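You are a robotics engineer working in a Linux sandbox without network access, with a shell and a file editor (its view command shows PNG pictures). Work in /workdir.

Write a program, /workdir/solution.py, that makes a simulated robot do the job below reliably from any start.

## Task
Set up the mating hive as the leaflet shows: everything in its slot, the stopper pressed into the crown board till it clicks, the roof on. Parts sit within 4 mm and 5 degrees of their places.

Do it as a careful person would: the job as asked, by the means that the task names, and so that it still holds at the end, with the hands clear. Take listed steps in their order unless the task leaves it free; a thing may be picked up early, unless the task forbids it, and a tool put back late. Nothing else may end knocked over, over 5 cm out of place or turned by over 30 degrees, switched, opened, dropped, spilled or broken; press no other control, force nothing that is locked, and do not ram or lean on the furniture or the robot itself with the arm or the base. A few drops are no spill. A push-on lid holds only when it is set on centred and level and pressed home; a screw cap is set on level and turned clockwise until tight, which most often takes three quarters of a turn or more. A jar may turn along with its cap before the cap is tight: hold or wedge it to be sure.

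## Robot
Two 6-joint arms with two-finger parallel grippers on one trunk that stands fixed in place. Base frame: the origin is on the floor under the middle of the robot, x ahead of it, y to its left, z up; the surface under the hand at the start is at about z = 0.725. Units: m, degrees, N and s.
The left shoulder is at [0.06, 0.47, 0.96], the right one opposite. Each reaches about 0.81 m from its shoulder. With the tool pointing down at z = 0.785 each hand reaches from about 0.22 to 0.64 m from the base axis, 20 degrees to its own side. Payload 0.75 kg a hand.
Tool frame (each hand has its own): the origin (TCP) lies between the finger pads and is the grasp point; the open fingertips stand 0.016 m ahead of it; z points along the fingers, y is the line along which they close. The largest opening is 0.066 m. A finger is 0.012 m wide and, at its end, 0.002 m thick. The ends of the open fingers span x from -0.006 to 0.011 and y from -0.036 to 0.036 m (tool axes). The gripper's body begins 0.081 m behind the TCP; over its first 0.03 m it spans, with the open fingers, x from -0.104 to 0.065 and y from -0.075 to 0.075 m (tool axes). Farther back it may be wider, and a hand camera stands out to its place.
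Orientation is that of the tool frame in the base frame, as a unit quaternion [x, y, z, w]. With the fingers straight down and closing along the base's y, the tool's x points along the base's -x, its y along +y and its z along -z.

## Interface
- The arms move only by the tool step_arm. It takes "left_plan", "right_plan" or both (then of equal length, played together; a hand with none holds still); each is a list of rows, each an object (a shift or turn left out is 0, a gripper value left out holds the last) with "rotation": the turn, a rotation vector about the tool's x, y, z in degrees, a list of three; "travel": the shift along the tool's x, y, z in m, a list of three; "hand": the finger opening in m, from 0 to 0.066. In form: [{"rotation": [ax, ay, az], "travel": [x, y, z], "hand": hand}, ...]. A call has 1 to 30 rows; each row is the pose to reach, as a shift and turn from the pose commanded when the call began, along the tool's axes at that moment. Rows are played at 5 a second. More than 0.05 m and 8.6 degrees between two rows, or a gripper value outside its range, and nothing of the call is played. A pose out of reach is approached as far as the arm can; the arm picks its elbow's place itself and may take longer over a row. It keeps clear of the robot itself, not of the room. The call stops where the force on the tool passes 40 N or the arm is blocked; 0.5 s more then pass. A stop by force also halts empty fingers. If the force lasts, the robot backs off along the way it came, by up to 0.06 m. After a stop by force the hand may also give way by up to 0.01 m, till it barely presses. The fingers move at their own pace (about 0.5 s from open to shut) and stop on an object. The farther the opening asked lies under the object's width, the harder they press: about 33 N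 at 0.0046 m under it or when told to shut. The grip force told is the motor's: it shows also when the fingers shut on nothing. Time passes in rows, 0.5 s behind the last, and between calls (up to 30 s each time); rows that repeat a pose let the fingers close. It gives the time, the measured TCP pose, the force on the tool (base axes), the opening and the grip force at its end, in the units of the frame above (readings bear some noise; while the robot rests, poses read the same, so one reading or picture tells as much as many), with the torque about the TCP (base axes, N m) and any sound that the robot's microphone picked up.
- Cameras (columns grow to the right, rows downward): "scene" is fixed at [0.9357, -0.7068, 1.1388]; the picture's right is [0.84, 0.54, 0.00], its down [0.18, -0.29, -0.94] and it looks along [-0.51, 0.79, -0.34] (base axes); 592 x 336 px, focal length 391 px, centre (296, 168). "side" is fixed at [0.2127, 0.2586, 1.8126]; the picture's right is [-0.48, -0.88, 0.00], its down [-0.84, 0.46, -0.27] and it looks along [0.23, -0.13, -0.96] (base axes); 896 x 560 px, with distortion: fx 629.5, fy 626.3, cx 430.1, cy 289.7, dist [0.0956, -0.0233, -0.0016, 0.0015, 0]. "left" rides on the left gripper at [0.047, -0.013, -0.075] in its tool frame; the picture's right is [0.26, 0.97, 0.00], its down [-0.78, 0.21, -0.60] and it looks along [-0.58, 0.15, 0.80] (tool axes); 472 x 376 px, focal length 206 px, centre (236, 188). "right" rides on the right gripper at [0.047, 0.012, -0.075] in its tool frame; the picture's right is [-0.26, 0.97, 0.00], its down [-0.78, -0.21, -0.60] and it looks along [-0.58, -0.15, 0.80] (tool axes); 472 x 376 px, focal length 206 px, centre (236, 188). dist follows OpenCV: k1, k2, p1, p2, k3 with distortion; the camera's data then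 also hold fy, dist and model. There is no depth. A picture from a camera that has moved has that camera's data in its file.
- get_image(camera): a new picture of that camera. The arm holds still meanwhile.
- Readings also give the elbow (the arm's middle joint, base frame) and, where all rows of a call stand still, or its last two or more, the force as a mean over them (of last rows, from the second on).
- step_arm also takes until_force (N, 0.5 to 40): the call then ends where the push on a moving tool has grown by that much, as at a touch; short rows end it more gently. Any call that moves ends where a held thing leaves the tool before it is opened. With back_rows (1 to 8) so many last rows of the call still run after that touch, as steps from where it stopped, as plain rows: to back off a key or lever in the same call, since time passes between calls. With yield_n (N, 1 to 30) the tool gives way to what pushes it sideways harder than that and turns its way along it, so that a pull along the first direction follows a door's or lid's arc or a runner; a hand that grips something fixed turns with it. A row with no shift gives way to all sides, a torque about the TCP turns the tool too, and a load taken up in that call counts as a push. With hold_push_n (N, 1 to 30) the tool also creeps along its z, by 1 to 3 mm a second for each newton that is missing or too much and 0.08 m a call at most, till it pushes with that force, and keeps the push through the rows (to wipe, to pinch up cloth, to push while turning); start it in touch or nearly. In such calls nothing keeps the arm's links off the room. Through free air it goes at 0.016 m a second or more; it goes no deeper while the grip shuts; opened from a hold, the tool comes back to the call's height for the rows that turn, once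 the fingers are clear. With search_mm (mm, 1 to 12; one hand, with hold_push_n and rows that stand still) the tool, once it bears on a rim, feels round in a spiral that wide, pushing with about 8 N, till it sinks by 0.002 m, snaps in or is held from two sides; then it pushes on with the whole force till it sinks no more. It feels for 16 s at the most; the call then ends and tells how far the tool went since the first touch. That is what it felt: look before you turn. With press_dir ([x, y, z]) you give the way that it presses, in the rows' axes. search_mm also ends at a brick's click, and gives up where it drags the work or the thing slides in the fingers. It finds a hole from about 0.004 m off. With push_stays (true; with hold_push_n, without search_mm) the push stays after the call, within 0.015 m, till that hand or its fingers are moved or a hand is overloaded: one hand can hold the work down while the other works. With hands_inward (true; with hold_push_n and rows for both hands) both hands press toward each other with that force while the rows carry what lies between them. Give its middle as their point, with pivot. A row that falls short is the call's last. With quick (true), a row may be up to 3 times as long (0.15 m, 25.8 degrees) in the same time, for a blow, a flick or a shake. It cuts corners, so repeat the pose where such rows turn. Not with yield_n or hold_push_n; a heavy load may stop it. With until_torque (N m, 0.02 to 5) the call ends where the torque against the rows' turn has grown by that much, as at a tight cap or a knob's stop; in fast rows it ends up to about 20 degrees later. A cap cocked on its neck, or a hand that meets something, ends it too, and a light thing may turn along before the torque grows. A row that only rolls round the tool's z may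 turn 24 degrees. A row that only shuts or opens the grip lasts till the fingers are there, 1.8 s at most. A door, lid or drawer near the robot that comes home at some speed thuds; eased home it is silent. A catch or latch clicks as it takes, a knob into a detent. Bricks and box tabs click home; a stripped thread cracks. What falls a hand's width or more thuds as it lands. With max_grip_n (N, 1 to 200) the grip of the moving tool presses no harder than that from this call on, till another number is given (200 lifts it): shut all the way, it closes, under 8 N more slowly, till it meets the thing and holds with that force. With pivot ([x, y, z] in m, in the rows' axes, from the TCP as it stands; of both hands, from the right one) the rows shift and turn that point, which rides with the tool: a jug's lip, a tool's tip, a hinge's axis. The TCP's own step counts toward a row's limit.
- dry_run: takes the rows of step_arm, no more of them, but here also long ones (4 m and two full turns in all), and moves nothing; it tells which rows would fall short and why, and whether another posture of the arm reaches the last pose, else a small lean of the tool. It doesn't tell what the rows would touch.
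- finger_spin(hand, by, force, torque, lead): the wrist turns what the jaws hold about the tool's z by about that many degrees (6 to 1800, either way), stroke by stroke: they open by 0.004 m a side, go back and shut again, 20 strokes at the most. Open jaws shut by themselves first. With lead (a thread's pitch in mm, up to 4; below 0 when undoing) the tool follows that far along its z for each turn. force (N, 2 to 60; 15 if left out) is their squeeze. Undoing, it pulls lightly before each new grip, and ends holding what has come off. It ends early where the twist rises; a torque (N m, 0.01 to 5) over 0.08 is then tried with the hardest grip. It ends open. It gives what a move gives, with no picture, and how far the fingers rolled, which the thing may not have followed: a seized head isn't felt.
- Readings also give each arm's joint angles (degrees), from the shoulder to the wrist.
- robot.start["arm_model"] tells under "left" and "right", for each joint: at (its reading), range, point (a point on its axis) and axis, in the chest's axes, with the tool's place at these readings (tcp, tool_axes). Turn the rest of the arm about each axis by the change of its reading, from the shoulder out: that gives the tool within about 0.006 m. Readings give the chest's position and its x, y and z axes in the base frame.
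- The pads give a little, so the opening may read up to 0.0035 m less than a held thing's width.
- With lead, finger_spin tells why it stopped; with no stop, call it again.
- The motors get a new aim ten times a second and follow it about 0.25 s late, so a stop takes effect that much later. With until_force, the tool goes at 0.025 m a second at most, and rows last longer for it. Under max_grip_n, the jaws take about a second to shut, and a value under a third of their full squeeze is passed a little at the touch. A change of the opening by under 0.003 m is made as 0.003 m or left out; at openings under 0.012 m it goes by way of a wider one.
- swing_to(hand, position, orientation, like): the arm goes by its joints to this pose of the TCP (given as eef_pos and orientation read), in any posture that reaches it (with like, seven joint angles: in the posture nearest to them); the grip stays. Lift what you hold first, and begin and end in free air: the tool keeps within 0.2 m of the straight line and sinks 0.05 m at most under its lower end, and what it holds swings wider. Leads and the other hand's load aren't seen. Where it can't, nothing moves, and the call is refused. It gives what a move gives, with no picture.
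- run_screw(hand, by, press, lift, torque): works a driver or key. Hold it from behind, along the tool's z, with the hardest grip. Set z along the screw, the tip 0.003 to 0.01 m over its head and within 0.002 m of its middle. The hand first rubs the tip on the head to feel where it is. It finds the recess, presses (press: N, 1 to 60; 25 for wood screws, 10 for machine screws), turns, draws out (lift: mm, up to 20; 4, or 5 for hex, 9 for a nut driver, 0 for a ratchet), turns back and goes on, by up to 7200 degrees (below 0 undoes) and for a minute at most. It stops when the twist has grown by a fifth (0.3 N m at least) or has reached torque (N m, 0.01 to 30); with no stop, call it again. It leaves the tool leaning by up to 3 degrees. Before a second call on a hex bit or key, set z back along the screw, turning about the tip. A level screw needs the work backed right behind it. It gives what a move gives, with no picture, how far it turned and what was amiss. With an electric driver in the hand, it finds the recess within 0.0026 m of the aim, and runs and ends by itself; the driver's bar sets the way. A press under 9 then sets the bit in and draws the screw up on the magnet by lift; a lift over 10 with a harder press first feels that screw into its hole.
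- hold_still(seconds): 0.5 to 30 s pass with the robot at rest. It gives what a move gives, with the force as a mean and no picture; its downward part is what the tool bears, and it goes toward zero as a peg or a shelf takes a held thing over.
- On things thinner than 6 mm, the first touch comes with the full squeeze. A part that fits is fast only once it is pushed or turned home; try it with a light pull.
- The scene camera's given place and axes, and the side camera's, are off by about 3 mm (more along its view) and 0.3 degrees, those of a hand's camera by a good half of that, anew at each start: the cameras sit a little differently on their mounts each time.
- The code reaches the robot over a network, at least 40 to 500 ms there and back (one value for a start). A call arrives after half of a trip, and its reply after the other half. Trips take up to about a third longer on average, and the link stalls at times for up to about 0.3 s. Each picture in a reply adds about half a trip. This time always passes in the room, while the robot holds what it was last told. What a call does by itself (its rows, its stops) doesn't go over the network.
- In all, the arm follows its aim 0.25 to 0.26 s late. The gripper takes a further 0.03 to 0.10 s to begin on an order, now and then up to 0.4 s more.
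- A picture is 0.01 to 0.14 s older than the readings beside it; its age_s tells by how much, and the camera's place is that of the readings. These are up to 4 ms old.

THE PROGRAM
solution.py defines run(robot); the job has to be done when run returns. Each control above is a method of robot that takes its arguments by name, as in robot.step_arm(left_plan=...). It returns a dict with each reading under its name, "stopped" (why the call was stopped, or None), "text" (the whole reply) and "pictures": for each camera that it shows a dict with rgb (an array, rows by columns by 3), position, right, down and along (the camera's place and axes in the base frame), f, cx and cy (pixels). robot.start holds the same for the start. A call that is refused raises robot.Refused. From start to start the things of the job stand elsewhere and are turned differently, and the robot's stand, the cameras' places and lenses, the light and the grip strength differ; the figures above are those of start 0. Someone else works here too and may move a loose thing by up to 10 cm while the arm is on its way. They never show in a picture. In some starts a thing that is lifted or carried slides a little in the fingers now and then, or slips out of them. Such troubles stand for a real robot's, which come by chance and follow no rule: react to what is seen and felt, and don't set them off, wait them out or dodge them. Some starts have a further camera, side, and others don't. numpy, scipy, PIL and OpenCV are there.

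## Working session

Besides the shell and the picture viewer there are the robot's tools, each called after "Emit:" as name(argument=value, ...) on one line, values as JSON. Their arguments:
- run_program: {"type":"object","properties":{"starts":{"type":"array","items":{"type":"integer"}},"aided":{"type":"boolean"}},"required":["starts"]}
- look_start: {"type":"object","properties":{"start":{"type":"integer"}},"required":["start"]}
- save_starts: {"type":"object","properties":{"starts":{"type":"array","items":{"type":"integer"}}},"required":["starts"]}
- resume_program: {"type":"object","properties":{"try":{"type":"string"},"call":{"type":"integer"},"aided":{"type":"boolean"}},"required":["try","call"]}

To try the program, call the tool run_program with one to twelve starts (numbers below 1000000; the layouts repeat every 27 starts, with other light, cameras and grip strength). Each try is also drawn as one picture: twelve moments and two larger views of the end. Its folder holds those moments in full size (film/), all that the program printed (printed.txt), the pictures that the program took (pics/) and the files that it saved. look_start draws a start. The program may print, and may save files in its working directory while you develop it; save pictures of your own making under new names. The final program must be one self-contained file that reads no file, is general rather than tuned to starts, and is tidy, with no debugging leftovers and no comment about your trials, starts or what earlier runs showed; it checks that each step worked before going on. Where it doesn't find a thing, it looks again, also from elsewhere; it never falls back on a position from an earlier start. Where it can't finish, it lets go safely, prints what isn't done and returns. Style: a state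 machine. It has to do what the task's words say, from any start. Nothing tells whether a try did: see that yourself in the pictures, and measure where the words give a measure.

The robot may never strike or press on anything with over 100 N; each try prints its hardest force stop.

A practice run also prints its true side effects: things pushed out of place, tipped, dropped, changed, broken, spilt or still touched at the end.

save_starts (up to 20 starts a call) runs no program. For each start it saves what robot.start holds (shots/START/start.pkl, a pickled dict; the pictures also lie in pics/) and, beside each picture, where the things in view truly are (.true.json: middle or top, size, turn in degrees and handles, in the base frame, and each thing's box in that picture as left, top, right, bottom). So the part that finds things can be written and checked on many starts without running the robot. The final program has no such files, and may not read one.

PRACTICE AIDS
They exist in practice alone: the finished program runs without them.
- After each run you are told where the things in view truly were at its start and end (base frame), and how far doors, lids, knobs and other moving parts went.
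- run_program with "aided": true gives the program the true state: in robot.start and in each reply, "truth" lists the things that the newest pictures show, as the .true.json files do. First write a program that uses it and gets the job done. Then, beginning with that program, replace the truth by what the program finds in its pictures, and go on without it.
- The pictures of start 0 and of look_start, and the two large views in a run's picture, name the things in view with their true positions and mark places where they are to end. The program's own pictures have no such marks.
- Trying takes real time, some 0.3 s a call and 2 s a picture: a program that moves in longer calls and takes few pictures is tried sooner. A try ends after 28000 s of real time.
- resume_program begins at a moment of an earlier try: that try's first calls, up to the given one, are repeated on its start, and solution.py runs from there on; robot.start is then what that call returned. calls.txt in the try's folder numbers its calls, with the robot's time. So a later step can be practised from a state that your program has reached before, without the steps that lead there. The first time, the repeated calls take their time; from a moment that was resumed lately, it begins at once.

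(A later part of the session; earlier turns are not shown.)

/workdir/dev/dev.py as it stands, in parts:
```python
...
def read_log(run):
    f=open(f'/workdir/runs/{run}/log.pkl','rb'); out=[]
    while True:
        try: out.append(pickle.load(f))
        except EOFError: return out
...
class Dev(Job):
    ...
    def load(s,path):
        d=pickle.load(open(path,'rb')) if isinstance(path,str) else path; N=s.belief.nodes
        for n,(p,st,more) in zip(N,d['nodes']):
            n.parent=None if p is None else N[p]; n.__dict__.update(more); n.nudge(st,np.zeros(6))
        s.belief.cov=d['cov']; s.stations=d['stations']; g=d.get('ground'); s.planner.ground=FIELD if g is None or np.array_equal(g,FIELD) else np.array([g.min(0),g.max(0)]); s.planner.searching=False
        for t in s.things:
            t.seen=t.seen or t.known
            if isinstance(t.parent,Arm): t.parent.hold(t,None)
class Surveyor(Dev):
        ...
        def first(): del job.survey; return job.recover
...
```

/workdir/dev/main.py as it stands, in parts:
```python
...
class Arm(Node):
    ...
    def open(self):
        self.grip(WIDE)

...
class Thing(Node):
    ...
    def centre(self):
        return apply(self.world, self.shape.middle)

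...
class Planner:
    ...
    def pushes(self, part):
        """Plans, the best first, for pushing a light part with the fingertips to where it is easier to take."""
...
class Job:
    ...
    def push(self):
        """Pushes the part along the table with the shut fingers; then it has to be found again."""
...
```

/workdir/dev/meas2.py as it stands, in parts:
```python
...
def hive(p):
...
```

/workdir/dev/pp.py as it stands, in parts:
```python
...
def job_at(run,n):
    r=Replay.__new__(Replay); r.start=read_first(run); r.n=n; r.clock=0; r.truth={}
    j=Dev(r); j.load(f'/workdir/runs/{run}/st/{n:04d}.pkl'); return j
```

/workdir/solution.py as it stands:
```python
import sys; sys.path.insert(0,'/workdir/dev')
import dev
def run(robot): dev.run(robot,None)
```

```bash
cd /workdir; ls runs/071_start3061/pics | sed -n '30,90p' | grep png | tr '\n' ' '; ls runs/071_start3061/ov | head -60 | tr '\n' ' '; cat dev/ovs.sh; sed -n '60,95p' runs/071_start3061/calls.txt | cut -c1-260
```

```text
037_right.png 041_left.png 044_left.png 047_left.png 051_left.png 053_left.png 059_right.png 061_right.png 073_right.png 083_right.png 088_right.png 091_right.png 094_right.png 097_right.png 111_right.png 115_left.png 118_left.png 121_left.png 130_left.png 133_left.png 135_left.png 143_left.png 146_right.png 149_right.png 160_left.png 164_right.png 168_left.png 171_left.png 178_left.png 187_left.png 191_right.png 0003_sboard.jpg 0005_m.jpg 0005_shive.jpg 0007_m.jpg 0007_sroof.jpg 0009_m.jpg 0011_m.jpg 0015_m.jpg 0015_sholder.jpg 0017_m.jpg 0017_sfeeder.jpg 0019_m.jpg 0021_m.jpg 0023_m.jpg 0024_shive.jpg 0024_sholder.jpg 0024_sleafle.jpg 0024_sslide.jpg 0024_sstoppe.jpg 0026_m.jpg 0029_m.jpg 0029_sslide.jpg 0031_m.jpg 0034_m.jpg 0037_m.jpg 0039_m.jpg 0039_shive.jpg 0043_m.jpg 0045_m.jpg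 0055_m.jpg 0064_m.jpg 0069_m.jpg 0071_m.jpg 0071_sslide.jpg 0073_m.jpg 0076_m.jpg 0089_m.jpg 0092_m.jpg 0092_sholder.jpg 0092_sslide.jpg 0094_m.jpg 0097_m.jpg 0106_m.jpg 0108_m.jpg 0110_m.jpg 0118_m.jpg 0120_m.jpg 0123_m.jpg 0133_m.jpg 0137_m.jpg 0137_sslide.jpg 0140_m.jpg 0143_m.jpg 0150_m.jpg 0158_m.jpg 0161_m.jpg 0164_m.jpg 0174_m.jpg 0177_m.jpg 0177_sholder.jpg #!/bin/bash
# ovs.sh RUN scale n...
r=$(ls -d /workdir/runs/$1* | head -1); s=$2; shift; shift
python3 - "$r" "$s" "$@" <<'P'
import sys,glob,cv2,numpy as np
r,s=sys.argv[1],float(sys.argv[2]); T=[]
for n in sys.argv[3:]:
    f=sorted(glob.glob(f'{r}/ov/{int(n.split("_")[0]):04d}_{n.split("_")[1] if "_" in n else ""}*'))[0]; im=cv2.imread(f)
    for k in range(im.shape[1]//944):
        t=cv2.resize(im[:,944*k:944*k+944],None,fx=s,fy=s,interpolation=cv2.INTER_AREA); cv2.putText(t,n,(5,20),0,.7,(0,255,255),2); T.append(t)
c=min(len(T),int(1500/(944*s)))
while len(T)%c: T.append(T[0]*0)
cv2.imwrite('/workdir/v/a.png',np.vstack([np.hstack(T[i:i+c]) for i in range(0,len(T),c)]))
P
60 241.8 s step_arm
61 243.2 s step_arm
62 245.2 s step_arm
63 247.2 s step_arm
64 247.4 s get_image
65 251.8 s step_arm
66 253.6 s step_arm
67 254.4 s swing_to
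68 256.8 s step_arm
69 256.9 s get_image
70 261.1 s step_arm
71 261.3 s get_image
72 295.1 s step_arm
73 295.2 s get_image
74 297.2 s step_arm
75 299.6 s step_arm
76 299.8 s get_image
77 302.0 s step_arm
78 304.0 s step_arm
79 305.9 s step_arm
80 307.3 s step_arm
81 308.7 s step_arm
82 310.7 s step_arm
83 313.3 s step_arm
84 315.6 s step_arm
85 317.6 s step_arm
86 319.2 s step_arm
87 321.0 s step_arm
88 323.8 s step_arm
89 323.9 s get_image
90 329.0 s step_arm
91 333.4 s step_arm
92 333.5 s get_image
93 368.8 s step_arm
94 368.9 s get_image
95 371.1 s step_arm
```

```bash
cd /workdir/dev; ./ovs.sh 071_start3061 0.78 43 55 64 73 76 89 123 164; cat /workdir/runs/071_start3061/printed.txt | tail -30 | cut -c1-250; sed -n 277,375p src/h_job.py
```

```text
Trouble: not where it was: mating hive x1; Trouble: the fingers met something on their way to the entrance slide x1; Trouble: the right arm was stopped (stopped in row 9 (right hand): the x1; Trouble: no way to take the entrance slide x4; Trouble: th
        poses = max(ways, key=lambda way: min(len(way), 9))
        gaps = arm.hand().gaps(poses, self.planner.room(arm), 0.033)
        k = (gaps == 0.033).argmax() if gaps.max() == 0.033 else (gaps + np.arange(len(gaps)) * 0.002).argmax()
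        if k > 2:
            arm.glide(poses[2], pace=0.006)
        if k:
            arm.glide(poses[k])

    def lower(self, arm, T, points, within=1.2 * MM):
        """Moves the tool to a pose by short steps. False if something holds it up."""
        start, step = arm.T, step_between(arm.T, T)
        count = int(np.linalg.norm(step[:3]) / 0.022) + 1
        for k in range(count):
            goal, bias = start @ step_pose(step * (k + 1) / count), arm.bias.copy()
            for _ in range(3):
                arm.glide(goal, pace=0.008)
                short = (arm.T - goal)[:3, 3] @ unit((start - T)[:3, 3])
                if arm.miss(goal, points) < (within if k == count - 1 else max(within, 2 * MM)) and short < 2 * MM:
                    break
            if short > 2.4 * MM:
                arm.bias = bias
                return False
        return True

    # -------------------------------------------------------------- taking and letting go

    def close_in(self, arm, thing, grip):
        """Brings the fingers, by sight, to their place at a thing."""
        def tool(back=0):
            return thing.world @ grip.T @ shift(z=-back)

        giver = thing.parent if isinstance(thing.parent, Arm) else None
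        eyes, near = [arm, giver] if giver else [arm], [t for t in (thing, thing.parent) if t in self.things]
        if not giver:
            self.make_way(arm, [tool(), tool(120), shift(z=RISE) @ tool()])
        arm.open()
        for back in (120, 85):
            if gripper(WIDE).gaps(tool(back), self.planner.room(), 0.03)[0] > 0.02 and self.go(arm, tool(back), must=False):
                self.observe(eyes, near if giver else [t for t in self.known() if t in near or self.is_near(t, thing)])
                break
        arm.grip(grip.opening)
        if not self.slip_to(arm, tool(BACK_OFF)) and not self.go(arm, tool(BACK_OFF), must=False):
            self.go(arm, tool(2 * BACK_OFF))
        for _ in range(3):
            self.observe(eyes, near)
            off = arm.miss(tool(BACK_OFF))
            arm.settle(tool(BACK_OFF), 1.5 * MM)
            if off < 4 * MM:
                break
        if not self.lower(arm, tool(), FINGERTIPS):
            arm.glide(tool(BACK_OFF))
            self.belief.loosen(arm, np.eye(6) * math.radians(0.4))
            raise Trouble(f"the fingers met something on their way to the {thing.name}")

    def take(self, arm, thing, grip):
        """Grips a thing; the other hand lets it go if it held it."""
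        giver = thing.parent if isinstance(thing.parent, Arm) else None
        self.close_in(arm, thing, grip)
        arm.grip(0)
        if not max(0.3 * grip.width, grip.width - 0.012) < arm.width < grip.width + 0.006:
            arm.grip(grip.opening)
            arm.glide(arm.T @ shift(z=-BACK_OFF))
            self.forget([thing])
            raise Trouble(f"the {thing.name} is not between the fingers")
        if giver:
            giver.load = None
            giver.grip(WIDE)
            giver.glide(giver.T @ shift(z=-2 * BACK_OFF))
        thing.parent, thing.T, thing.tumbles = arm, inv(grip.T), thing is not self.hive
        arm.hold(thing, grip)
        self.belief.reset(thing, thing.at_pads(spread(1.5, 0.4, 1.5, 0.8, 2.5, 0.6) if grip.final else spread(2, 1, 2, 5, 5, 5)))

    @staticmethod
    def is_near(one, two):
        return np.linalg.norm(one.centre() - two.centre()) < 0.22

    def let_go(self, arm, parent):
        """Opens a little, backs out and rises. The thing then rides on the parent, or on the table."""
        thing = arm.load
        arm.mass = 0
        arm.glide(arm.T, learn=0)
        thing.parent, thing.T = parent, inv(parent.world if parent else EYE) @ thing.world
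        if parent is None:
            thing.T = laid_down(thing)
        arm.load = None
        arm.grip(min(arm.width + (RELEASE if parent else 3 * RELEASE), WIDE))
        self.belief.reset(thing, thing.doubt(1.5))
        arm.glide(arm.T @ shift(z=-BACK_OFF), pace=0.008)
        self.rise(arm)

    def put_down(self, arm):
        """Stands the held part on a free spot of the table or, failing that, lays it there as it hangs."""
        part = arm.load
        spot = self.planner.aside(arm, part, part.rests[0])
        if spot is None:
            spot = self.planner.aside(arm, part, pose(R=part.world[:3, :3]))
        if spot is None:
            raise Trouble(f"no place to lay the {part.name}")
        tool = spot @ inv(part.T)
```

View /workdir/v/a.png

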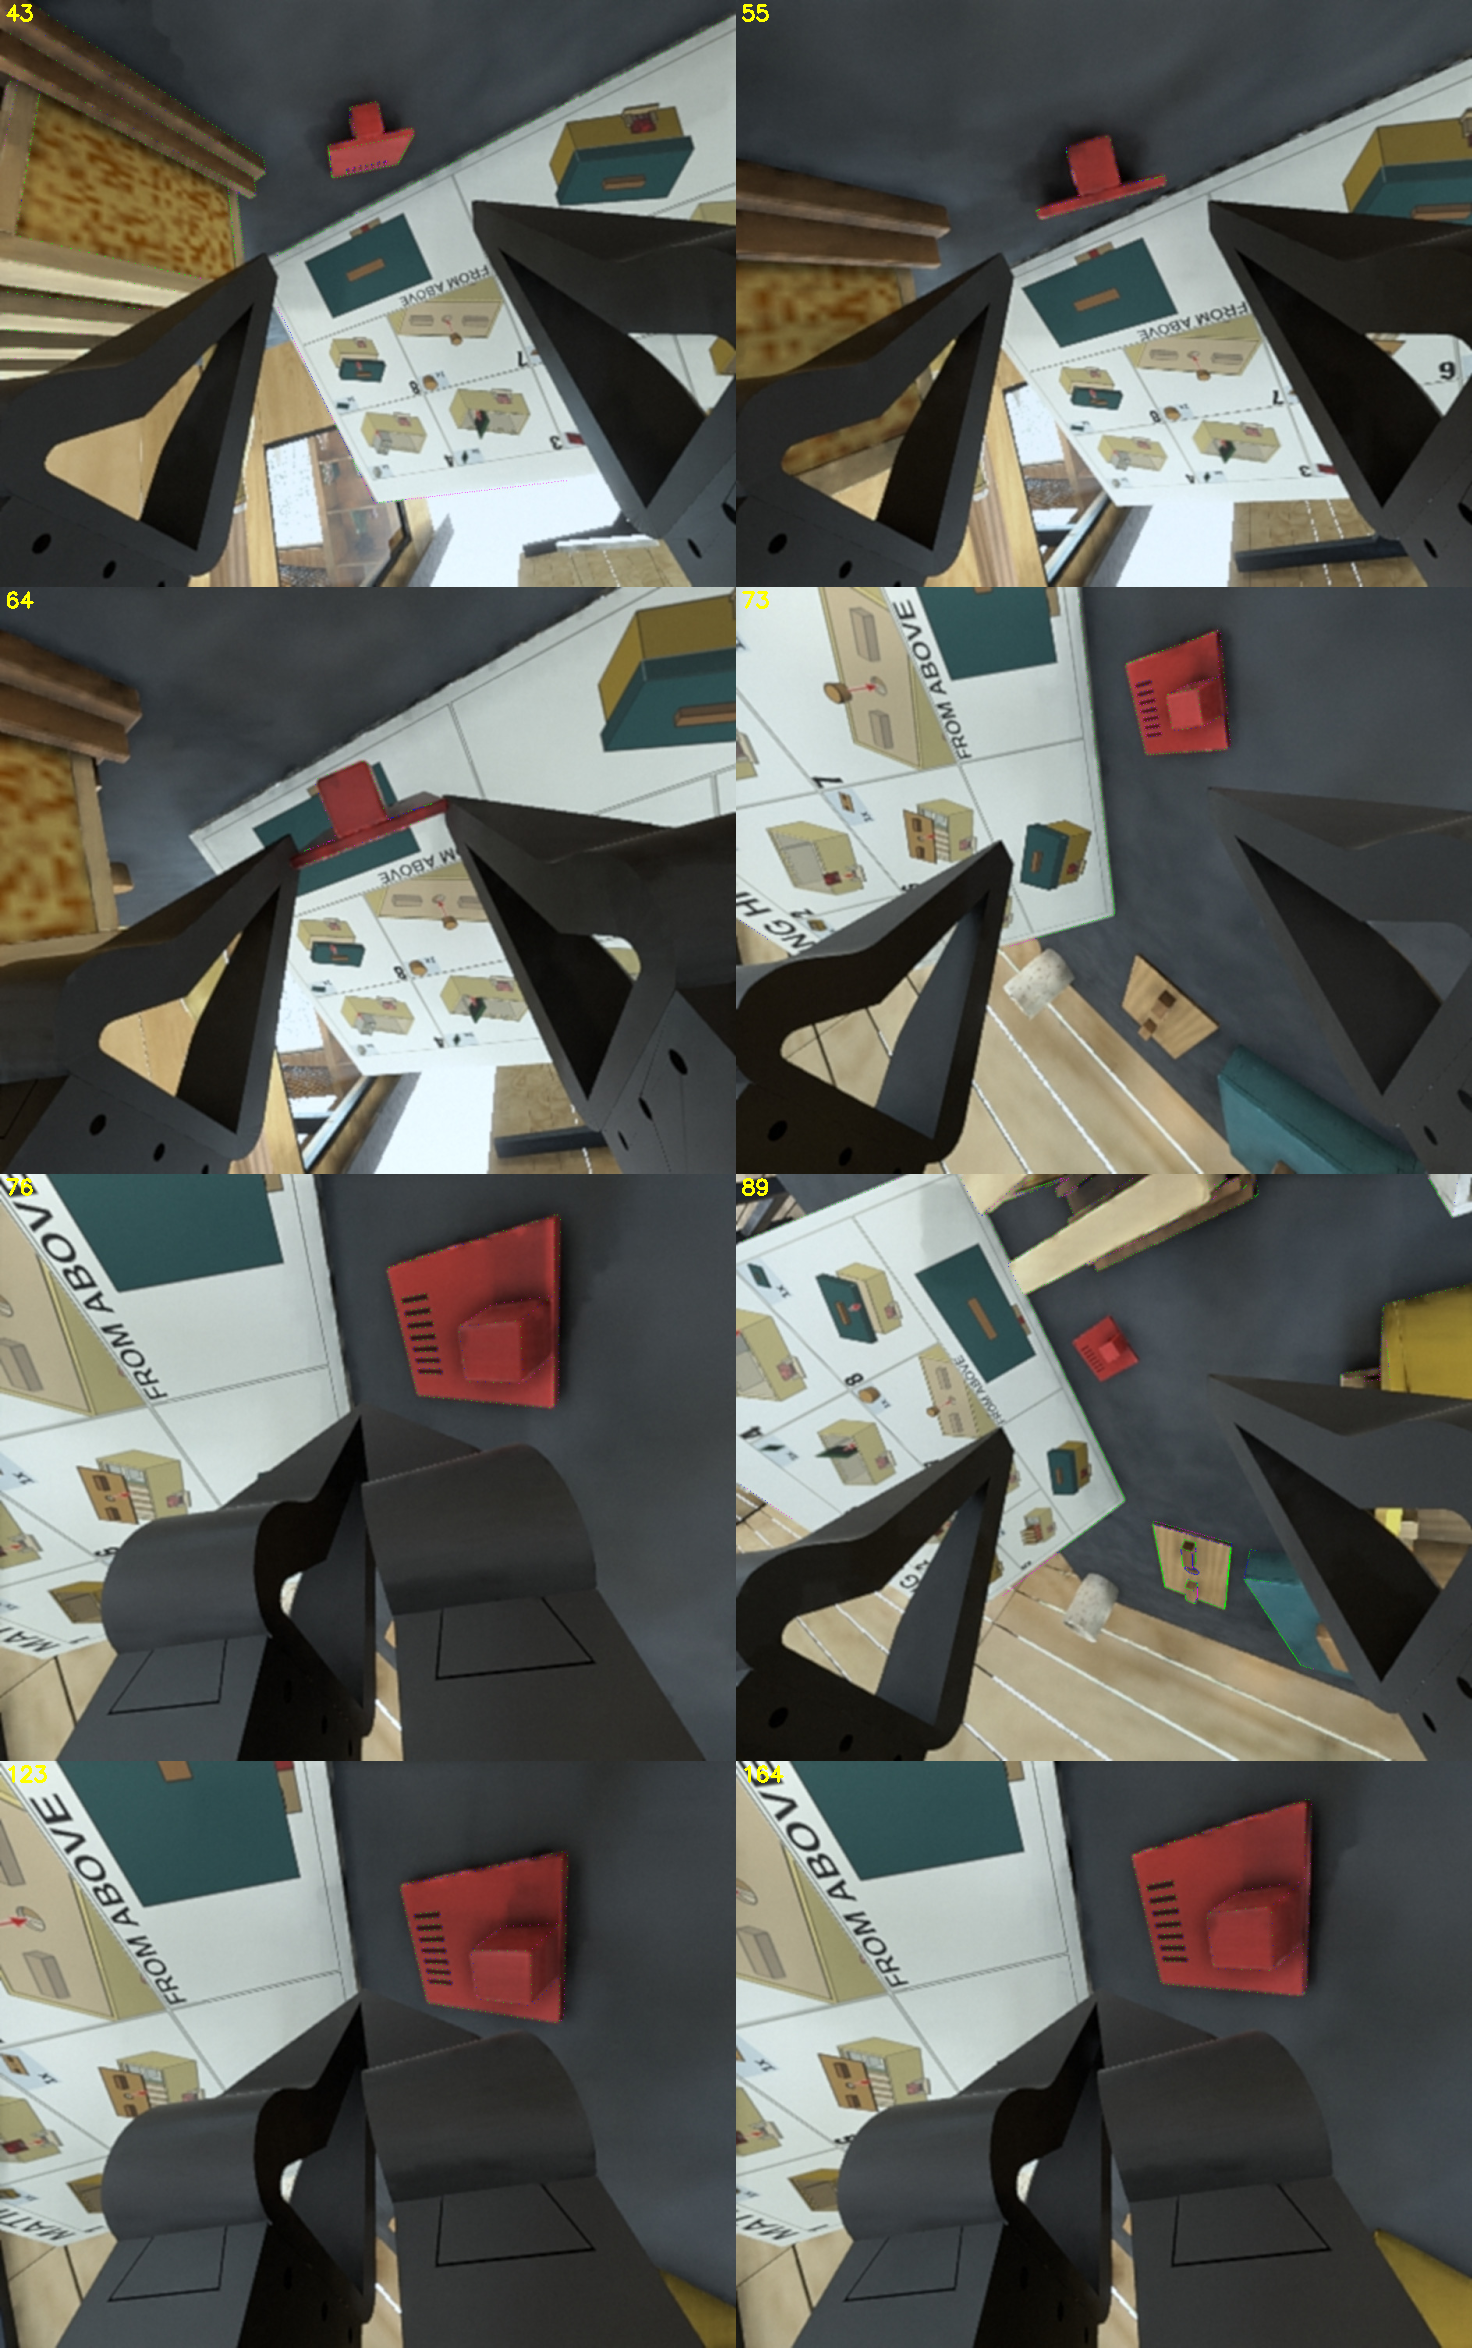

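```bash
cd /workdir/dev; cat src/e_arm.py; cat pp.py
```

```text
# ------------------------------------------------------------------ the arms

class Trouble(Exception):
    """A step did not work out."""


# Degrees by which each joint rests off its command: by weight (SAG) and, against its last
# motion, by friction (DRAG). Columns: constant, then per metre of lever of elbow, wrist, hand.
SAG = np.array([(0, 0, 0, 0), (0.164, 1.54, -0.06, 1.535), (-0.103, 0, 0.51, 1.2),
                (0, 0, 0, 6.04), (0.047, 0, 0, 1.77), (0, 0, 0, 0)])
DRAG = np.array([(0.15, 0, 0, 0), (0.052, 0.39, 0.06, 1.285), (0.27, 0, 0.07, 0.425),
                 (0.13, 0, 0, 0), (0.153, 0, 0, 0.43), (0.13, 0, 0, 0)])
HAND_MASS = 0.5
WIDE = 0.066
TIP = shift(3.5, 0, 16)
FINGERTIPS = np.array([(0, 0.03, 0.01), (0, -0.03, 0.01), (0, 0, -0.02)])


def paced(path):
    """The rows after the first, with more between them where the arm is stretched: there, speed reads as a great force."""
    rows = []
    for a, b in zip(path, path[1:]):
        ease = np.clip((min(a[2], b[2]) - 11) / 48, 0.2, 1) ** 1.5
        n = int(np.abs((b - a)[1:3] / (4.5, 6.5)).max() / ease) + 1
        rows += [a + (b - a) * (k + 1) / n for k in range(n)]
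    return rows


class Sight(Node):
    """A hand's camera as it stood at given joint readings."""

    def __init__(self, arm):
        self.arm, self.read, self.basis_of, self.cached = arm, arm.read, (None, None), None

    @property
    def world(self):
        arm = self.arm
        if self.basis_of[0] is not arm.error or self.basis_of[1] is not arm.camera.T:
            self.basis_of = arm.error, arm.camera.T
            self.cached = links(arm.shoulder, self.read + arm.error)[-1] @ arm.camera.T
        return self.cached

    def sway(self, size):
        arm, M = self.arm, np.zeros((6, size))
        M[:, arm.slot] = adjoint(inv(arm.camera.T)) @ jacobian(arm.shoulder, self.read + arm.error)
        M[:, arm.camera.slot] = np.eye(6)
        return M


class Arm(Node):
    """An arm's tool frame. Its uncertain quantities are the errors of the joint readings."""

    def __init__(self, side, robot, belief, call):
        super().__init__(side)
        self.belief, self.call, self.refusal = belief, call, robot.Refused
        self.mirror = 1 if side == "left" else -1
        self.signs = np.array([-self.mirror, 1, 1, -self.mirror, 1, -self.mirror])
        self.shoulder = np.array([0.06, 0.47 * self.mirror, 0.96])
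        self.home = np.array([-15.0 * self.mirror, -15, 100, 0, 90, 0])
        self.error, self.read, self.way, self.bias = np.zeros(6), None, np.ones(6), np.zeros((2, 6))
        self.load, self.load_grip, self.mass, self.held_width, self.opening = None, None, 0, 0, WIDE
        belief.reset(self, np.diag(np.radians([1.2, 1.2, 1.2, 3, 2.2, 3])))
        self.sense(robot.start)
        self.aim, self.aim_is_exact = self.T, False
        self.camera = Node(side + " camera", inv(self.T) @ camera_pose(robot.start["pictures"][side]), self)
        belief.reset(self.camera, spread(1.3, 1.3, 2.5, 0.2, 0.2, 0.2))

    @property
    def q(self):
        return self.read + self.error

    def state(self):
        return self.error

    def nudge(self, state, step):
        self.error = state + np.degrees(step)
        self.T = links(self.shoulder, self.q)[-1]

    def basis(self):
        return jacobian(self.shoulder, self.q)

    def sense(self, reply):
        """Takes the readings in; the tool's pose refines the rounded joint angles."""
        q = np.delete(reply[self.name + "_joint angles"], 2) * self.signs
        told = pose(reply[self.name + "_eef_pos"], Rotation.from_quat(reply[self.name + "_orientation"]).as_matrix())
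        weight = 1 / np.array([5e-5] * 3 + [6e-4] * 3)
        A = np.vstack([jacobian(self.shoulder, q) * weight[:, None], np.eye(6) / 5e-4])
        off = np.r_[step_between(links(self.shoulder, q)[-1], told) * weight, np.zeros(6)]
        q = q + np.degrees(np.linalg.lstsq(A, off, rcond=None)[0])
        if self.read is not None:
            moved = np.abs(q - self.read)
            self.belief.loosen(self, np.diag(np.radians(0.013 * np.sqrt(moved + moved.mean()))))
        self.read, self.width = q, reply[self.name + "_width"]
        self.nudge(self.error, np.zeros(6))

    def hand(self):
        """The boxes of the gripper and of what it holds, in the tool frame."""
        boxes = gripper(self.width)
        return boxes + self.load.shape.solid.moved(self.load.T) if self.load else boxes

    def boxes(self, q=None):
        frames = links(self.shoulder, self.q if q is None else q)
        return gripper(self.width).moved(frames[6]) + FOREARM_BOX.moved(frames[2]) + UPPER_ARM_BOX.moved(frames[1])

    def droop(self, path, ways, push=0):
        """How far the joints will rest off their commands along a path, the fingertips pushing down with so many N."""
        frames = links(self.shoulder, path)
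        origins, axes = frames[:, :6, :3, 3], (frames[:, :6, :3, :3] @ JOINT_AXES[:, :, None])[..., 0]

        def lever(frame, point):
            return (np.cross(apply(frames[:, frame], [point]) - origins, (0, 0, -1)) * axes).sum(2)

        hand = lever(6, (0, 0, -0.1)) - push / (9.81 * HAND_MASS) * lever(6, TIP[:3, 3])
        if self.load:
            hand += self.mass / HAND_MASS * lever(6, apply(self.load.T, self.load.shape.middle))
        levers = np.stack([lever(2, (0, 0, 0)), lever(4, (0, 0, 0)), hand], 2)
        drag = DRAG[:, 0] + np.abs((levers * DRAG[:, 1:]).sum(2))
        return SAG[:, 0] + (levers * SAG[:, 1:]).sum(2) - ways * drag + np.where(ways > 0, *self.bias)

    def follow(self, path, learn=0.0, push=0):
        """Plays joint angles, one set a row, making up for sag and friction."""
        path, ways, turning = paced([self.q, *path]), [], self.q
        for q in path:
            onward = (q - turning) * self.way
            self.way = np.where(onward < -0.02, -self.way, self.way)
            turning = np.where((onward > 0) | (onward < -0.02), q, turning)
            ways.append(self.way)
        path, ways = np.vstack([self.q, path, path[-1]]), np.array([ways[0], *ways, ways[-1]])
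        self.play(links(self.shoulder, path - self.error - self.droop(path, ways, push))[:, -1])
        if self.miss(links(self.shoulder, path[-1])[-1]) > 0.04:
            self.lose_aim()
            raise Trouble(f"the {self.name} arm did not get there")
        miss = np.clip(self.q - path[-1], -1.5, 1.5)
        change = learn * miss * np.minimum(0.5 + np.abs(miss), 1) * np.where([self.way > 0, self.way < 0], 1, 0.5)
        self.bias = np.clip(self.bias + change, -2.5, 2.5)

    def play(self, poses):
        """Commands the tool to the poses in turn, with more rows between them where they are far apart."""
        rows = []
        for A, B in zip([self.aim, *poses], poses):
            step = step_between(A, B)
            n = int(max(np.linalg.norm(step[:3]) / 0.046, np.linalg.norm(step[3:]) / 0.14)) + 1
            rows += [A @ step_pose(step * (k + 1) / n) for k in range(n)]
        for chunk in np.array_split(rows, math.ceil(len(rows) / 28)):
            steps = [step_between(self.aim, T) for T in chunk]
            plan = [{"travel": s[:3].tolist(), "rotation": np.degrees(s[3:]).tolist()} for s in steps]
            stop = self.take_aim(self.call("step_arm", **{self.name + "_plan": plan}), chunk)
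            if stop:
                raise Trouble(f"the {self.name} arm {stop}")

    def take_aim(self, reply, rows):
        """Keeps track of the commanded pose after a call with these rows. Tells why it ended early, if it did."""
        short = re.search(r"out of reach.*?row (\d+)", reply["text"])
        self.aim = rows[min(int(short[1]), len(rows)) - 1 if short else -1]
        self.aim_is_exact &= not short
        if reply["stopped"]:
            self.lose_aim()
            return f"was stopped ({reply['stopped']})"
        return "fell short" if np.linalg.norm((self.aim - rows[-1])[:3, 3]) > 0.008 else None

    def bear_down(self, T, push):
        """With the tool held up near a pose, makes the fingertips push straight down."""
        q = joints_for(self.shoulder, T[None])
        goal = links(self.shoulder, q - self.error - self.droop(q, 0 * q, push))[0, -1]
        self.play(self.aim @ step_poses(np.outer((0.3, 0.6, 0.85, 1, 1, 1), step_between(self.aim, goal))))

    def lose_aim(self):
        """After a stop the commanded pose can only be guessed."""
        self.aim_is_exact = False
        self.aim = links(self.shoulder, self.read - self.droop(self.q[None], 0 * self.way[None])[0])[-1]

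    def travel(self, chain):
        """Goes by straight lines in joint space through free air."""
        if not self.aim_is_exact:
            q = self.read - self.droop(self.q[None], 0 * self.way[None])[0]
            T = links(self.shoulder, q)[-1]
            with suppress(self.refusal):
                reply = self.call("swing_to", hand=self.name, position=T[:3, 3].tolist(), like=np.insert(q * self.signs, 2, 0).tolist(),
                                  orientation=Rotation.from_matrix(T[:3, :3]).as_quat().tolist())
                self.aim_is_exact = True
                self.take_aim(reply, [T])
        path = []
        for a, b in zip(chain, chain[1:]):
            n = int(np.abs((b - a) / (3.5, 3.5, 5, 7, 6, 9)).max()) + 3
            path += list(a + (b - a) * (1 - np.cos(np.linspace(0.6, math.pi, n)))[:, None] / 2)
        self.follow(np.array(path), learn=0.3)

    def glide(self, goal, pace=0.012, learn=0.5, push=0):
        """Moves the tool along a straight line, easing off at the end."""
        step = step_between(self.T, goal)
        n = int(max(np.linalg.norm(step[:3]) / pace, np.linalg.norm(step[3:]) / 0.08) + 2.5)
        share = 1 - (1 - np.arange(1, n + 1) / n) ** 1.7
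        poses = self.T @ step_poses(step * share[:, None])
        if leeway(self.shoulder, poses).min() < min(-2, leeway(self.shoulder, self.T) - 1):
            raise Trouble(f"the {self.name} arm cannot reach there")
        self.follow(joints_for(self.shoulder, poses), learn, push)

    def miss(self, goal, points=FINGERTIPS):
        """How far the worst of some points on the tool is off its goal; height counts little."""
        return np.linalg.norm((apply(self.T, points) - apply(goal, points)) * (1, 1, 0.35), axis=1).max()

    def settle(self, goal, within=0.8 * MM, points=FINGERTIPS):
        for _ in range(4):
            if self.miss(goal, points) > within:
                self.glide(goal)

    def grip(self, opening):
        if abs(opening - self.opening) > MM:
            self.opening = opening
            self.take_aim(self.call("step_arm", **{self.name + "_plan": [{"hand": float(opening)}] * 3}), [self.aim])

    def open(self):
        self.grip(WIDE)

    def hold(self, thing, grip):
        self.load, self.load_grip, self.mass, self.held_width = thing, grip, thing.mass, self.width

    def has_lost_load(self):
        return self.load is not None and self.width < 0.4 * self.held_width

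    def picture(self, other):
        picture = Picture(self.call("get_image", camera=self.name)["pictures"][self.name], Sight(self))
        picture.cover(apply(self.T, finger_hulls(self.width)), 3)
        picture.cover(apply(other.T, finger_hulls(other.width)), 3)
        picture.cover(other.boxes().corners()[-6:], 2)
        return picture
from dev import *
from world import topmap
def job_at(run,n):
    r=Replay.__new__(Replay); r.start=read_first(run); r.n=n; r.clock=0; r.truth={}
    j=Dev(r); j.load(f'/workdir/runs/{run}/st/{n:04d}.pkl'); return j
```

```bash
cd /workdir/dev; python - <<'P'
import pickle,numpy as np
L=pickle.load(open('/workdir/runs/071_start3061/log.pkl','rb'))
print(type(L),len(L)); 
e=L[81]; print(type(e)); 
print({k:(str(v)[:300]) for k,v in e.items()} if isinstance(e,dict) else [str(x)[:600] for x in e])
P
grep -c "Pushing" /workdir/runs/0[4-7]*/log.txt | grep -v ":0"
```

```text
<class 'tuple'> 3
/workdir/runs/050_start113/log.txt:1
/workdir/runs/052_start1004/log.txt:1
/workdir/runs/053_start1004/log.txt:1
/workdir/runs/054_start1024/log.txt:1
/workdir/runs/054_start1030/log.txt:1
/workdir/runs/054_start1031/log.txt:1
/workdir/runs/057_start1025/log.txt:8
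/workdir/runs/060_start1001/log.txt:3
/workdir/runs/060_start1004/log.txt:1
/workdir/runs/061_start1004/log.txt:1
/workdir/runs/062_start3001/log.txt:3
/workdir/runs/062_start3002/log.txt:1
/workdir/runs/062_start3007/log.txt:5
/workdir/runs/062_start3008/log.txt:2
/workdir/runs/064_start3029/log.txt:1
/workdir/runs/064_start3034/log.txt:1
/workdir/runs/067_start3042/log.txt:1
/workdir/runs/068_start3056/log.txt:1
/workdir/runs/071_start3061/log.txt:7Traceback (most recent call last):
  File "<stdin>", line 4, in <module>
IndexError: tuple index out of range
```

```bash
cd /workdir/dev; cat dev.py | head -150; python - <<'P'
import pickle,numpy as np
L=pickle.load(open('/workdir/runs/071_start3061/log.pkl','rb'))
for x in L: print(type(x), len(x) if hasattr(x,'__len__') else x)
P
```

```text
"""Development harness: logs, overlays, replay."""
import os
os.environ.setdefault('OMP_NUM_THREADS','1'); os.environ.setdefault('OPENBLAS_NUM_THREADS','1')
import sys, time, pickle, traceback, glob, re
sys.path.insert(0,'/workdir/dev')
import main
from main import *
from world import true_pose, NAMES
np.set_printoptions(precision=2,suppress=True,linewidth=200)
def _print(*a):
    print(*a)
    if isinstance(a[-1],ValueError): traceback.print_exc(file=sys.stdout)
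main.print=_print
class Logged:
    def __init__(s,r):
        s.t0=time.time(); s.r=r; s.start=r.start; s.Refused=r.Refused; s.n=0; s.clock=0; s.truth={}; s.f=open('log.pkl','wb'); s.put('start',{},r.start)
    def put(s,name,a,rep):
        pickle.dump((name,a,rep),s.f); s.f.flush()
        if isinstance(rep,dict):
            s.clock=rep.get('clock',s.clock)
            if name!='get_image': s.last=rep
            if rep.get('truth'): s.truth=rep['truth']
    def __getattr__(s,name):
        def f(**a):
            try: rep=getattr(s.r,name)(**a)
            except s.Refused as e: s.put(name,a,str(e)); raise
            s.n+=1; s.put(name,a,rep)
            if time.time()-s.t0>2600: raise TimeoutError('dev limit')
            if name!='get_image':
                extra=[l for l in rep['text'].split('\n') if l.strip() and not l.startswith(('clock','left_','right_','chest','left joints allow','right joints allow','stops so far'))]
                if extra: print('   [%d] %s'%(s.n,' | '.join(extra)[:400]))
            return rep
        return f
def read_log(run):
    f=open(f'/workdir/runs/{run}/log.pkl','rb'); out=[]
    while True:
        try: out.append(pickle.load(f))
        except EOFError: return out
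def read_first(run): return pickle.load(open(f'/workdir/runs/{run}/log.pkl','rb'))[2]
class Replay:
    class Refused(Exception): pass
    def __init__(s,run): s.L=read_log(run); s.start=s.L[0][2]; s.i=0; s.n=0; s.clock=0; s.truth={}
    def __getattr__(s,name):
        def f(**a):
            s.i+=1
            if s.i>=len(s.L): raise SystemExit('end of log')
            n,b,rep=s.L[s.i]
            if n!=name or set(a)!=set(b) and name!='get_image' or a.get('camera')!=b.get('camera'): raise SystemExit(f'diverged at {s.i}: {name} {list(a)} vs {n} {list(b)}')
            if isinstance(rep,str): raise s.Refused(rep)
            s.n+=1; s.clock=rep.get('clock',s.clock)
            if name!='get_image': s.last=rep
            if rep.get('truth'): s.truth=rep['truth']
            return rep
        return f
def overlay(job,pictures,things,tag,k=2):
    ims=[]; dots=[]
    for p in pictures[:4]:
        im=cv2.resize(p.rgb,None,fx=k,fy=k,interpolation=cv2.INTER_CUBIC)
        for t in things:
            o=Outline(p,t,list(dict.fromkeys(job.known()+[t])),900)
            if not len(o.points): continue
            score,at=o.profile(3.5,0.5); v=(score*np.exp(-0.5*at**2)).max(1)
            for u,x in zip((p.project(apply(t.world,o.points))+.5)*k-.5,v): im[int(round(u[1])),int(round(u[0]))]=(0,255,0) if x>.45 else (0,0,255) if x>.15 else (255,0,255)
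        ims.append(im)
    os.makedirs('ov',exist_ok=True); cv2.imwrite(f'ov/{job.robot.n:04d}_{tag}.jpg',np.hstack(ims)[...,::-1],[1,92,cv2.IMWRITE_JPEG_SAMPLING_FACTOR,cv2.IMWRITE_JPEG_SAMPLING_FACTOR_444])
def short(t): return t.name.replace('comb frame ','fr').split()[-1][:6]
def vs_truth(job,things):
    out=[]
    for t in things:
        c=[u for u in job.robot.truth or () if t.name.startswith(u['name'])]
        if c and t.name!='leaflet':
            u=min(c,key=lambda u:np.linalg.norm(u['centre']-t.centre())); T=t.world
            out.append('%s%s y%+.0f t%.0f/%.0f'%(short(t),((t.centre()-u['centre'])*1000).round(0),(math.degrees(math.atan2(T[1,0],T[0,0]))-u['yaw']+90)%180-90,math.degrees(math.acos(min(1,T[2,2]))),u['tilt']))
    return ' '.join(out)
class Dev(Job):
    def say(s,*a): print('%4d %5.0fs'%(s.robot.n,s.robot.clock),*a,flush=True)
    depth=0
    def match(s,pictures,things):
        if not s.depth: s.snap(pictures,things)
        t0=time.process_time(); s.depth+=1; lost=super().match(pictures,things); s.depth-=1
        if s.depth: return lost
        f=s.fit; txt=' '.join('%s %.2f/%.0f'%(short(t),f.share[t],f.due[t]) for t in f.things if f.due[t]>1)
        held=[t for t in things if t in s.parts and (isinstance(t.parent,Arm) or t.parent is s.hive) and s.hive in things and t is s.part]
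        for t in held:
            g=min(t.goals,key=lambda g:angle_between(g,inv(s.hive.world)@t.world)); e=step_between(g,inv(s.hive.world)@t.world)
            txt+=' | off %s %s'%((g[:3,:3]@e[:3]*1000).round(1),np.degrees(g[:3,:3]@e[3:]).round(1))
        s.say('match',''.join(p.camera.arm.name[0] for p in pictures),txt,'LOST '+str([t.name for t in lost]) if lost else '','%.1fs'%(time.process_time()-t0),vs_truth(s,things[:2]))
        overlay(s,pictures,things,'m'); return lost
    def case(s,thing,pictures):
        os.makedirs('cases',exist_ok=True)
        P=[(dict(rgb=p.rgb,f=p.f[0],cx=p.centre[0]+.5,cy=p.centre[1]+.5),s.arms.index(p.camera.arm),p.camera.read,p.hidden,p.truth) for p in pictures]
        pickle.dump((s.data(),s.things.index(thing),P),open('cases/%04d_%s.pkl'%(s.robot.n,short(thing)),'wb'))
    def spot(s,thing,pictures,*more,**kw):
        if thing.tumbles and len(pictures)>1: s.case(thing,pictures)
        t0=time.process_time(); ok=super().spot(thing,pictures,*more,**kw)
        if ok or len(pictures)>1: s.say('spot',thing.name,len(pictures),ok,'%.2f/%.0f'%(s.fit.share[thing],s.fit.due[thing]) if ok else '',thing.centre().round(3),'%.1fs'%(time.process_time()-t0),vs_truth(s,[thing]) if ok else '')
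        if ok: overlay(s,list({p:0 for p,t in s.fit.pairs}),s.family(thing),'s'+short(thing))
        return ok
    def lower(s,arm,T,points,*a):
        ok=super().lower(arm,T,points,*a)
        s.say('   lower',ok,((arm.T-T)[:3,3]*1000).round(1),'miss %.1f'%(arm.miss(T,points)*1000),'F',s.robot.last.get(arm.name+'_ft_force')); return ok
    def take(s,arm,thing,grip):
        T=thing.world@grip.T
        s.say('take',arm.name,thing.name,'tilt %.0f'%math.degrees(math.acos(np.clip(-T[2,2],-1,1))),'q',joints_for(arm.shoulder,T).round(0),'w %.1f'%(grip.width*1000)); super().take(arm,thing,grip); s.say('   width %.1f'%(arm.width*1000))
    def choose(s):
        if not getattr(s,'told',0): s.told=1; s.say('ALL',vs_truth(s,s.known()),[a.error for a in s.arms])
        s.dump(); return super().choose()
    def photo(s,arm):
        p=super().photo(arm); p.n=s.robot.n; p.truth=s.robot.truth; return p
    def snap(s,pictures,things):
        with open('snaps.pkl','ab') as f: pickle.dump(dict(s.data(),n=s.robot.n,pics=[p.n for p in pictures],things=[s.things.index(t) for t in things],part=s.part and s.things.index(s.part)),f)
    def dump(s): os.makedirs('st',exist_ok=True); pickle.dump(s.data(),open(f'st/{s.robot.n:04d}.pkl','wb'))
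    def data(s):
        idx=lambda n:None if n is None else s.belief.nodes.index(n)
        d={'nodes':[(idx(n.parent),n.state(),{k:getattr(n,k) for k in ('known','seen','tumbles','placed','bias','way','aim','aim_is_exact','opening','read','width') if hasattr(n,k)}) for n in s.belief.nodes],'cov':s.belief.cov,'stations':s.stations,'ground':s.planner.ground}
        return d
    def load(s,path):
        d=pickle.load(open(path,'rb')) if isinstance(path,str) else path; N=s.belief.nodes
        for n,(p,st,more) in zip(N,d['nodes']):
            n.parent=None if p is None else N[p]; n.__dict__.update(more); n.nudge(st,np.zeros(6))
        s.belief.cov=d['cov']; s.stations=d['stations']; g=d.get('ground'); s.planner.ground=FIELD if g is None or np.array_equal(g,FIELD) else np.array([g.min(0),g.max(0)]); s.planner.searching=False
        for t in s.things:
            t.seen=t.seen or t.known
            if isinstance(t.parent,Arm): t.parent.hold(t,None)
class Surveyor(Dev):
    def survey(s):
        s.look_round(SURVEY); s.say('ALL',vs_truth(s,s.known()),[a.error for a in s.arms]); s.dump()
def survey(robot):
    out=sys.stdout; sys.stdout=open('log.txt','w'); Surveyor(Logged(robot)).run(); sys.stdout.close(); sys.stdout=out
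def run(robot,resume=None):
    out=sys.stdout; sys.stdout=open('log.txt','w',buffering=1)
    try: run_(robot,resume)
    finally: sys.stdout.close(); sys.stdout=out
    L=open('log.txt').read().split('\n'); c=Counter(re.sub(r'[0-9.]{3,}','',l)[:70] for l in L if l.startswith(('Trouble','Not done','The hive is','Traceback')))
    print('; '.join('%s x%d'%kv for kv in c.items()),'|',L[-2][:160])
def run_(robot,resume=None):
    t0=time.time()
    if resume:
        class R:
            start=dict(robot.start,**{k:v for k,v in read_first(resume[0]).items() if k not in('truth',)})
            def __getattr__(s,n): return getattr(robot,n)
        r=Logged(R()); job=Dev(r); job.load(f'/workdir/runs/{resume[0]}/st/{resume[1]:04d}.pkl'); r.n=resume[1]
    else: r=Logged(robot); job=Dev(r)
    if resume and not all(t.known for t in job.parts):
        def first(): del job.survey; return job.recover
        job.survey=first
    try: job.run()
    except Exception: traceback.print_exc(file=sys.stdout)
    job.say('END placed',[short(p) for p in job.parts if p.placed],'real %.0fs'%(time.time()-t0))
def full(run): return os.path.basename(sorted(glob.glob(f'/workdir/runs/{run}*'))[0])
<class 'str'> 5
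<class 'dict'> 0
<class 'dict'> 24
```

```bash
cd /workdir; for r in 057_start1025 060_start1001 062_start3001 062_start3007 062_start3008 064_start3029 064_start3034 067_start3042 068_start3056 061_start1004 062_start3002; do echo "== $r"; grep -E "Pushing|spot (entrance|stopper|fondant|comb|queen)|Trouble|Taking the (entrance|stopper)" runs/$r/log.txt | grep -B1 -A3 Pushing | cut -c1-130 | head -24; done
```

```text
== 057_start1025
Taking the entrance slide
Pushing the entrance slide to where it is easier to take
  90   278s spot entrance slide 2 True 0.48/118 [ 0.3  -0.43  0.73] 6.9s slide[ 4. -1.  1.] y-0 t64/64
Taking the entrance slide
Pushing the entrance slide to where it is easier to take
 128   385s spot entrance slide 2 True 0.51/130 [ 0.27 -0.41  0.73] 6.3s slide[ 5. -0.  1.] y-1 t64/64
Pushing the entrance slide to where it is easier to take
 145   436s spot entrance slide 2 True 0.50/116 [ 0.27 -0.44  0.73] 6.0s slide[ 4. -1.  1.] y-1 t64/64
Taking the entrance slide
Pushing the entrance slide to where it is easier to take
 184   544s spot entrance slide 2 False  [ 0.3  -0.44  0.73] 6.1s 
 186   554s spot entrance slide 3 True 0.43/205 [ 0.31 -0.44  0.73] 8.6s slide[ 5. -1.  1.] y-0 t64/64
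Pushing the entrance slide to where it is easier to take
 201   604s spot entrance slide 2 True 0.48/118 [ 0.29 -0.44  0.73] 6.9s slide[ 4. -1.  1.] y-1 t64/64
Pushing the entrance slide to where it is easier to take
 216   659s spot entrance slide 2 True 0.47/140 [ 0.28 -0.41  0.73] 6.9s slide[ 5. -1.  1.] y-1 t64/64
Pushing the entrance slide to where it is easier to take
 232   715s spot entrance slide 2 True 0.46/161 [ 0.29 -0.43  0.73] 7.5s slide[ 4. -0.  1.] y-0 t64/64
Pushing the entrance slide to where it is easier to take
 248   777s spot entrance slide 2 False  [ 0.27 -0.41  0.73] 7.4s 
 250   791s spot entrance slide 3 True 0.45/201 [ 0.27 -0.41  0.73] 9.9s slide[ 4. -1.  1.] y-0 t64/64
Taking the entrance slide
== 060_start1001
  77   221s spot entrance slide 2 True 0.46/109 [0.35 0.16 0.74] 5.7s slide[-1.  2. -1.] y+0 t77/76
Pushing the entrance slide to where it is easier to take
Trouble: not where it was: fondant feeder, entrance slide
 101   333s spot fondant feeder 2 True 0.78/302 [0.24 0.11 0.77] 0.6s feeder[ 0. -0.  0.] y+1 t0/0
 101   333s spot entrance slide 2 True 0.50/138 [0.36 0.16 0.73] 5.7s slide[-0.  1.  1.] y+0 t64/64
Pushing the entrance slide to where it is easier to take
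 139   452s spot entrance slide 2 True 0.61/118 [0.36 0.14 0.73] 5.5s slide[0. 1. 1.] y-0 t64/64
Pushing the entrance slide to where it is easier to take
 160   525s spot entrance slide 2 True 0.51/142 [0.35 0.11 0.73] 5.7s slide[-0.  1.  1.] y-0 t64/64
Taking the entrance slide
Trouble: dropped
== 062_start3001
  28   111s spot entrance slide 2 True 0.51/149 [ 0.24 -0.27  0.75] 7.9s slide[ 3.  3. 19.] y+1 t89/81
Pushing the entrance slide to where it is easier to take
  65   234s spot entrance slide 2 True 0.52/138 [ 0.21 -0.29  0.73] 8.5s slide[ 2. -1.  1.] y+1 t81/80
Taking the entrance slide
Trouble: not where it was: entrance slide
 128   380s spot entrance slide 2 True 0.66/89 [0.43 0.08 0.73] 7.8s slide[-3.  4.  5.] y+0 t65/64
Pushing the entrance slide to where it is easier to take
 145   435s spot entrance slide 2 True 0.59/133 [0.48 0.13 0.74] 8.5s slide[-3.  5.  2.] y+1 t90/90
 150   460s spot queen excluder 2 True 0.46/160 [ 0.44 -0.32  0.79] 0.6s exclud[7. 5. 0.] y+1 t3/2
Pushing the entrance slide to where it is easier to take
 169   530s spot entrance slide 2 True 0.67/115 [0.46 0.19 0.73] 8.2s slide[-8.  4.  1.] y+0 t64/64
Taking the entrance slide
Trouble: not where it was: entrance slide
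== 062_start3007
Trouble: no free way for the right arm
Pushing the entrance slide to where it is easier to take
 102   362s spot entrance slide 2 True 0.49/112 [ 0.57 -0.04  0.74] 8.5s slide[ 8. -5.  0.] y-1 t90/90
Pushing the entrance slide to where it is easier to take
 122   445s spot entrance slide 2 True 0.56/77 [ 0.53 -0.07  0.74] 8.8s slide[ 6. -3.  0.] y-0 t91/90
Pushing the entrance slide to where it is easier to take
 138   511s spot entrance slide 2 True 0.58/109 [ 0.57 -0.06  0.74] 8.7s slide[ 9. -1. -0.] y-0 t90/90
Taking the entrance slide
Trouble: not where it was: entrance slide
 190   684s spot entrance slide 2 True 0.61/117 [ 0.28 -0.31  0.74] 7.7s slide[ 5. -2. -0.] y-1 t90/90
Pushing the entrance slide to where it is easier to take
 205   746s spot entrance slide 2 True 0.70/99 [ 0.28 -0.3   0.74] 8.6s slide[ 5. -0.  0.] y-1 t90/90
Taking the entrance slide
Trouble: not where it was: entrance slide
 228   823s spot entrance slide 2 True 0.65/135 [ 0.29 -0.27  0.74] 7.3s slide[ 4. -1.  1.] y-0 t90/90
Pushing the entrance slide to where it is easier to take
 243   882s spot entrance slide 2 True 0.68/123 [ 0.28 -0.24  0.73] 6.3s slide[ 6. -2.  1.] y-1 t64/64
Taking the entrance slide
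Taking the stopper
== 062_start3008
Taking the entrance slide
Pushing the entrance slide to where it is easier to take
  95   374s spot entrance slide 2 False  [ 0.57 -0.03  0.73] 8.1s 
  97   388s spot entrance slide 3 True 0.44/150 [ 0.57 -0.02  0.73] 9.8s slide[-3.  1.  1.] y-0 t64/64
Pushing the entrance slide to where it is easier to take
 115   464s spot entrance slide 2 False  [ 0.57 -0.05  0.73] 8.3s 
 118   481s spot entrance slide 3 True 0.45/160 [ 0.57 -0.04  0.73] 11.6s slide[-6.  2.  1.] y+0 t64/64
Taking the entrance slide
== 064_start3029
Trouble: not where it was: mating hive
Pushing the entrance slide to where it is easier to take
 114   347s spot entrance slide 2 True 0.51/86 [ 0.61 -0.01  0.73] 6.9s slide[4. 2. 1.] y+1 t64/64
Taking the entrance slide
Taking the entrance slide
== 064_start3034
Taking the entrance slide
Pushing the entrance slide to where it is easier to take
 100   356s spot entrance slide 2 True 0.56/95 [ 0.53 -0.02  0.73] 7.1s slide[ 9. -3.  1.] y-0 t64/64
Taking the entrance slide
Trouble: the left arm was stopped (stopped in row 7 (left hand): the force on the tool passed its limit at 40 N (the readings are 
== 067_start3042
  28    82s spot entrance slide 2 True 0.46/142 [ 0.3  -0.12  0.74] 4.9s slide[ 0. -6.  6.] y+1 t90/64
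Pushing the entrance slide to where it is easier to take
  68   198s spot entrance slide 2 True 0.67/143 [ 0.32 -0.09  0.73] 4.9s slide[ 1. -4.  1.] y-1 t64/64
Taking the entrance slide
Taking the stopper
== 068_start3056
  32   122s spot entrance slide 4 True 0.37/55 [ 0.62 -0.03  0.73] 7.9s slide[2. 1. 1.] y+1 t64/64
Pushing the entrance slide to where it is easier to take
  73   254s spot entrance slide 2 True 0.46/90 [0.59 0.01 0.73] 6.7s slide[3. 3. 1.] y+0 t64/64
Taking the entrance slide
Taking the entrance slide
== 061_start1004
  57   172s spot entrance slide 2 True 0.56/80 [ 0.62 -0.03  0.73] 6.0s slide[5. 1. 1.] y+0 t64/64
Pushing the entrance slide to where it is easier to take
 100   290s spot entrance slide 2 True 0.60/103 [ 0.61 -0.01  0.73] 6.9s slide[3. 4. 1.] y+1 t64/64
Taking the entrance slide
Taking the entrance slide
== 062_start3002
  30   112s spot entrance slide 3 True 0.50/61 [ 0.62 -0.03  0.73] 9.4s slide[ 3. -0.  1.] y+1 t64/64
Pushing the entrance slide to where it is easier to take
  73   242s spot entrance slide 2 True 0.61/85 [ 0.61 -0.02  0.73] 7.5s slide[3. 2. 1.] y+1 t64/64
Taking the entrance slide
Taking the entrance slide
```

```bash
cd /workdir/dev; cat > /tmp/a.py <<'P'
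from pp import *
run='071_start3061'
L=read_log(run)
n=0
for name,a,rep in L[1:]:
    if isinstance(rep,dict):
        n+=1
        if name=='step_arm' and (77<=n<=86 or 124<=n<=130 or 165<=n<=171):
            R=Rotation.from_quat(rep['right_orientation']).as_matrix(); p=np.array(rep['right_eef_pos'])
            print(n,list(a),len(list(a.values())[0]),(p*1000).round(1),'tip',((p+R@[.0035,0,.016])*1000).round(1),'z',R[:,2],rep['right_ft_force'],rep['right_width'])
        if name=='get_image' and n in(76,89,123,133,164,174):
            print(n,[ (u['centre'],u['yaw'],u['tilt']) for u in rep['truth'] if 'slide' in u['name'] and 'holder' not in u['name']])
j=job_at(run,71)
for p in j.planner.pushes(j.slide)[:12]:
    if p.push: print(round(p.cost,1),p.arm.name,p.push.heading,p.push.weight,p.push.first[:3,3]*1000,(p.push.last-p.push.first)[:3,3]*1000,p.push.first[:3,2])
print(j.slide.centre(), j.hive.centre())
P
PYTHONPATH=. python /tmp/a.py; grep -n "SLIDE" src/*.py | head -20
```

```text
src/b_things.py:165:HIVE, RACK, SLIDE = hive_shape(), rack_shape(), slide_shape()
src/f_parts.py:71:        return level and self.shape is not SLIDE and abs(apply(self.T, self.shape.hull)[:, 2].min() - TABLE) < 0.3 * MM
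src/f_parts.py:122:    return Part("entrance slide", SLIDE, (PORCH, -70.4, 12), [EYE],
src/g_plan.py:375:    same = 2 * HOPELESS if part.shape is SLIDE else 0Traceback (most recent call last):
  File "/tmp/a.py", line 1, in <module>
    from pp import *
  File "/workdir/dev/pp.py", line 1, in <module>
    from dev import *
  File "/workdir/dev/dev.py", line 6, in <module>
    import main
  File "/workdir/dev/main.py", line 13, in <module>
    import cv2
ModuleNotFoundError: No module named 'cv2'
```

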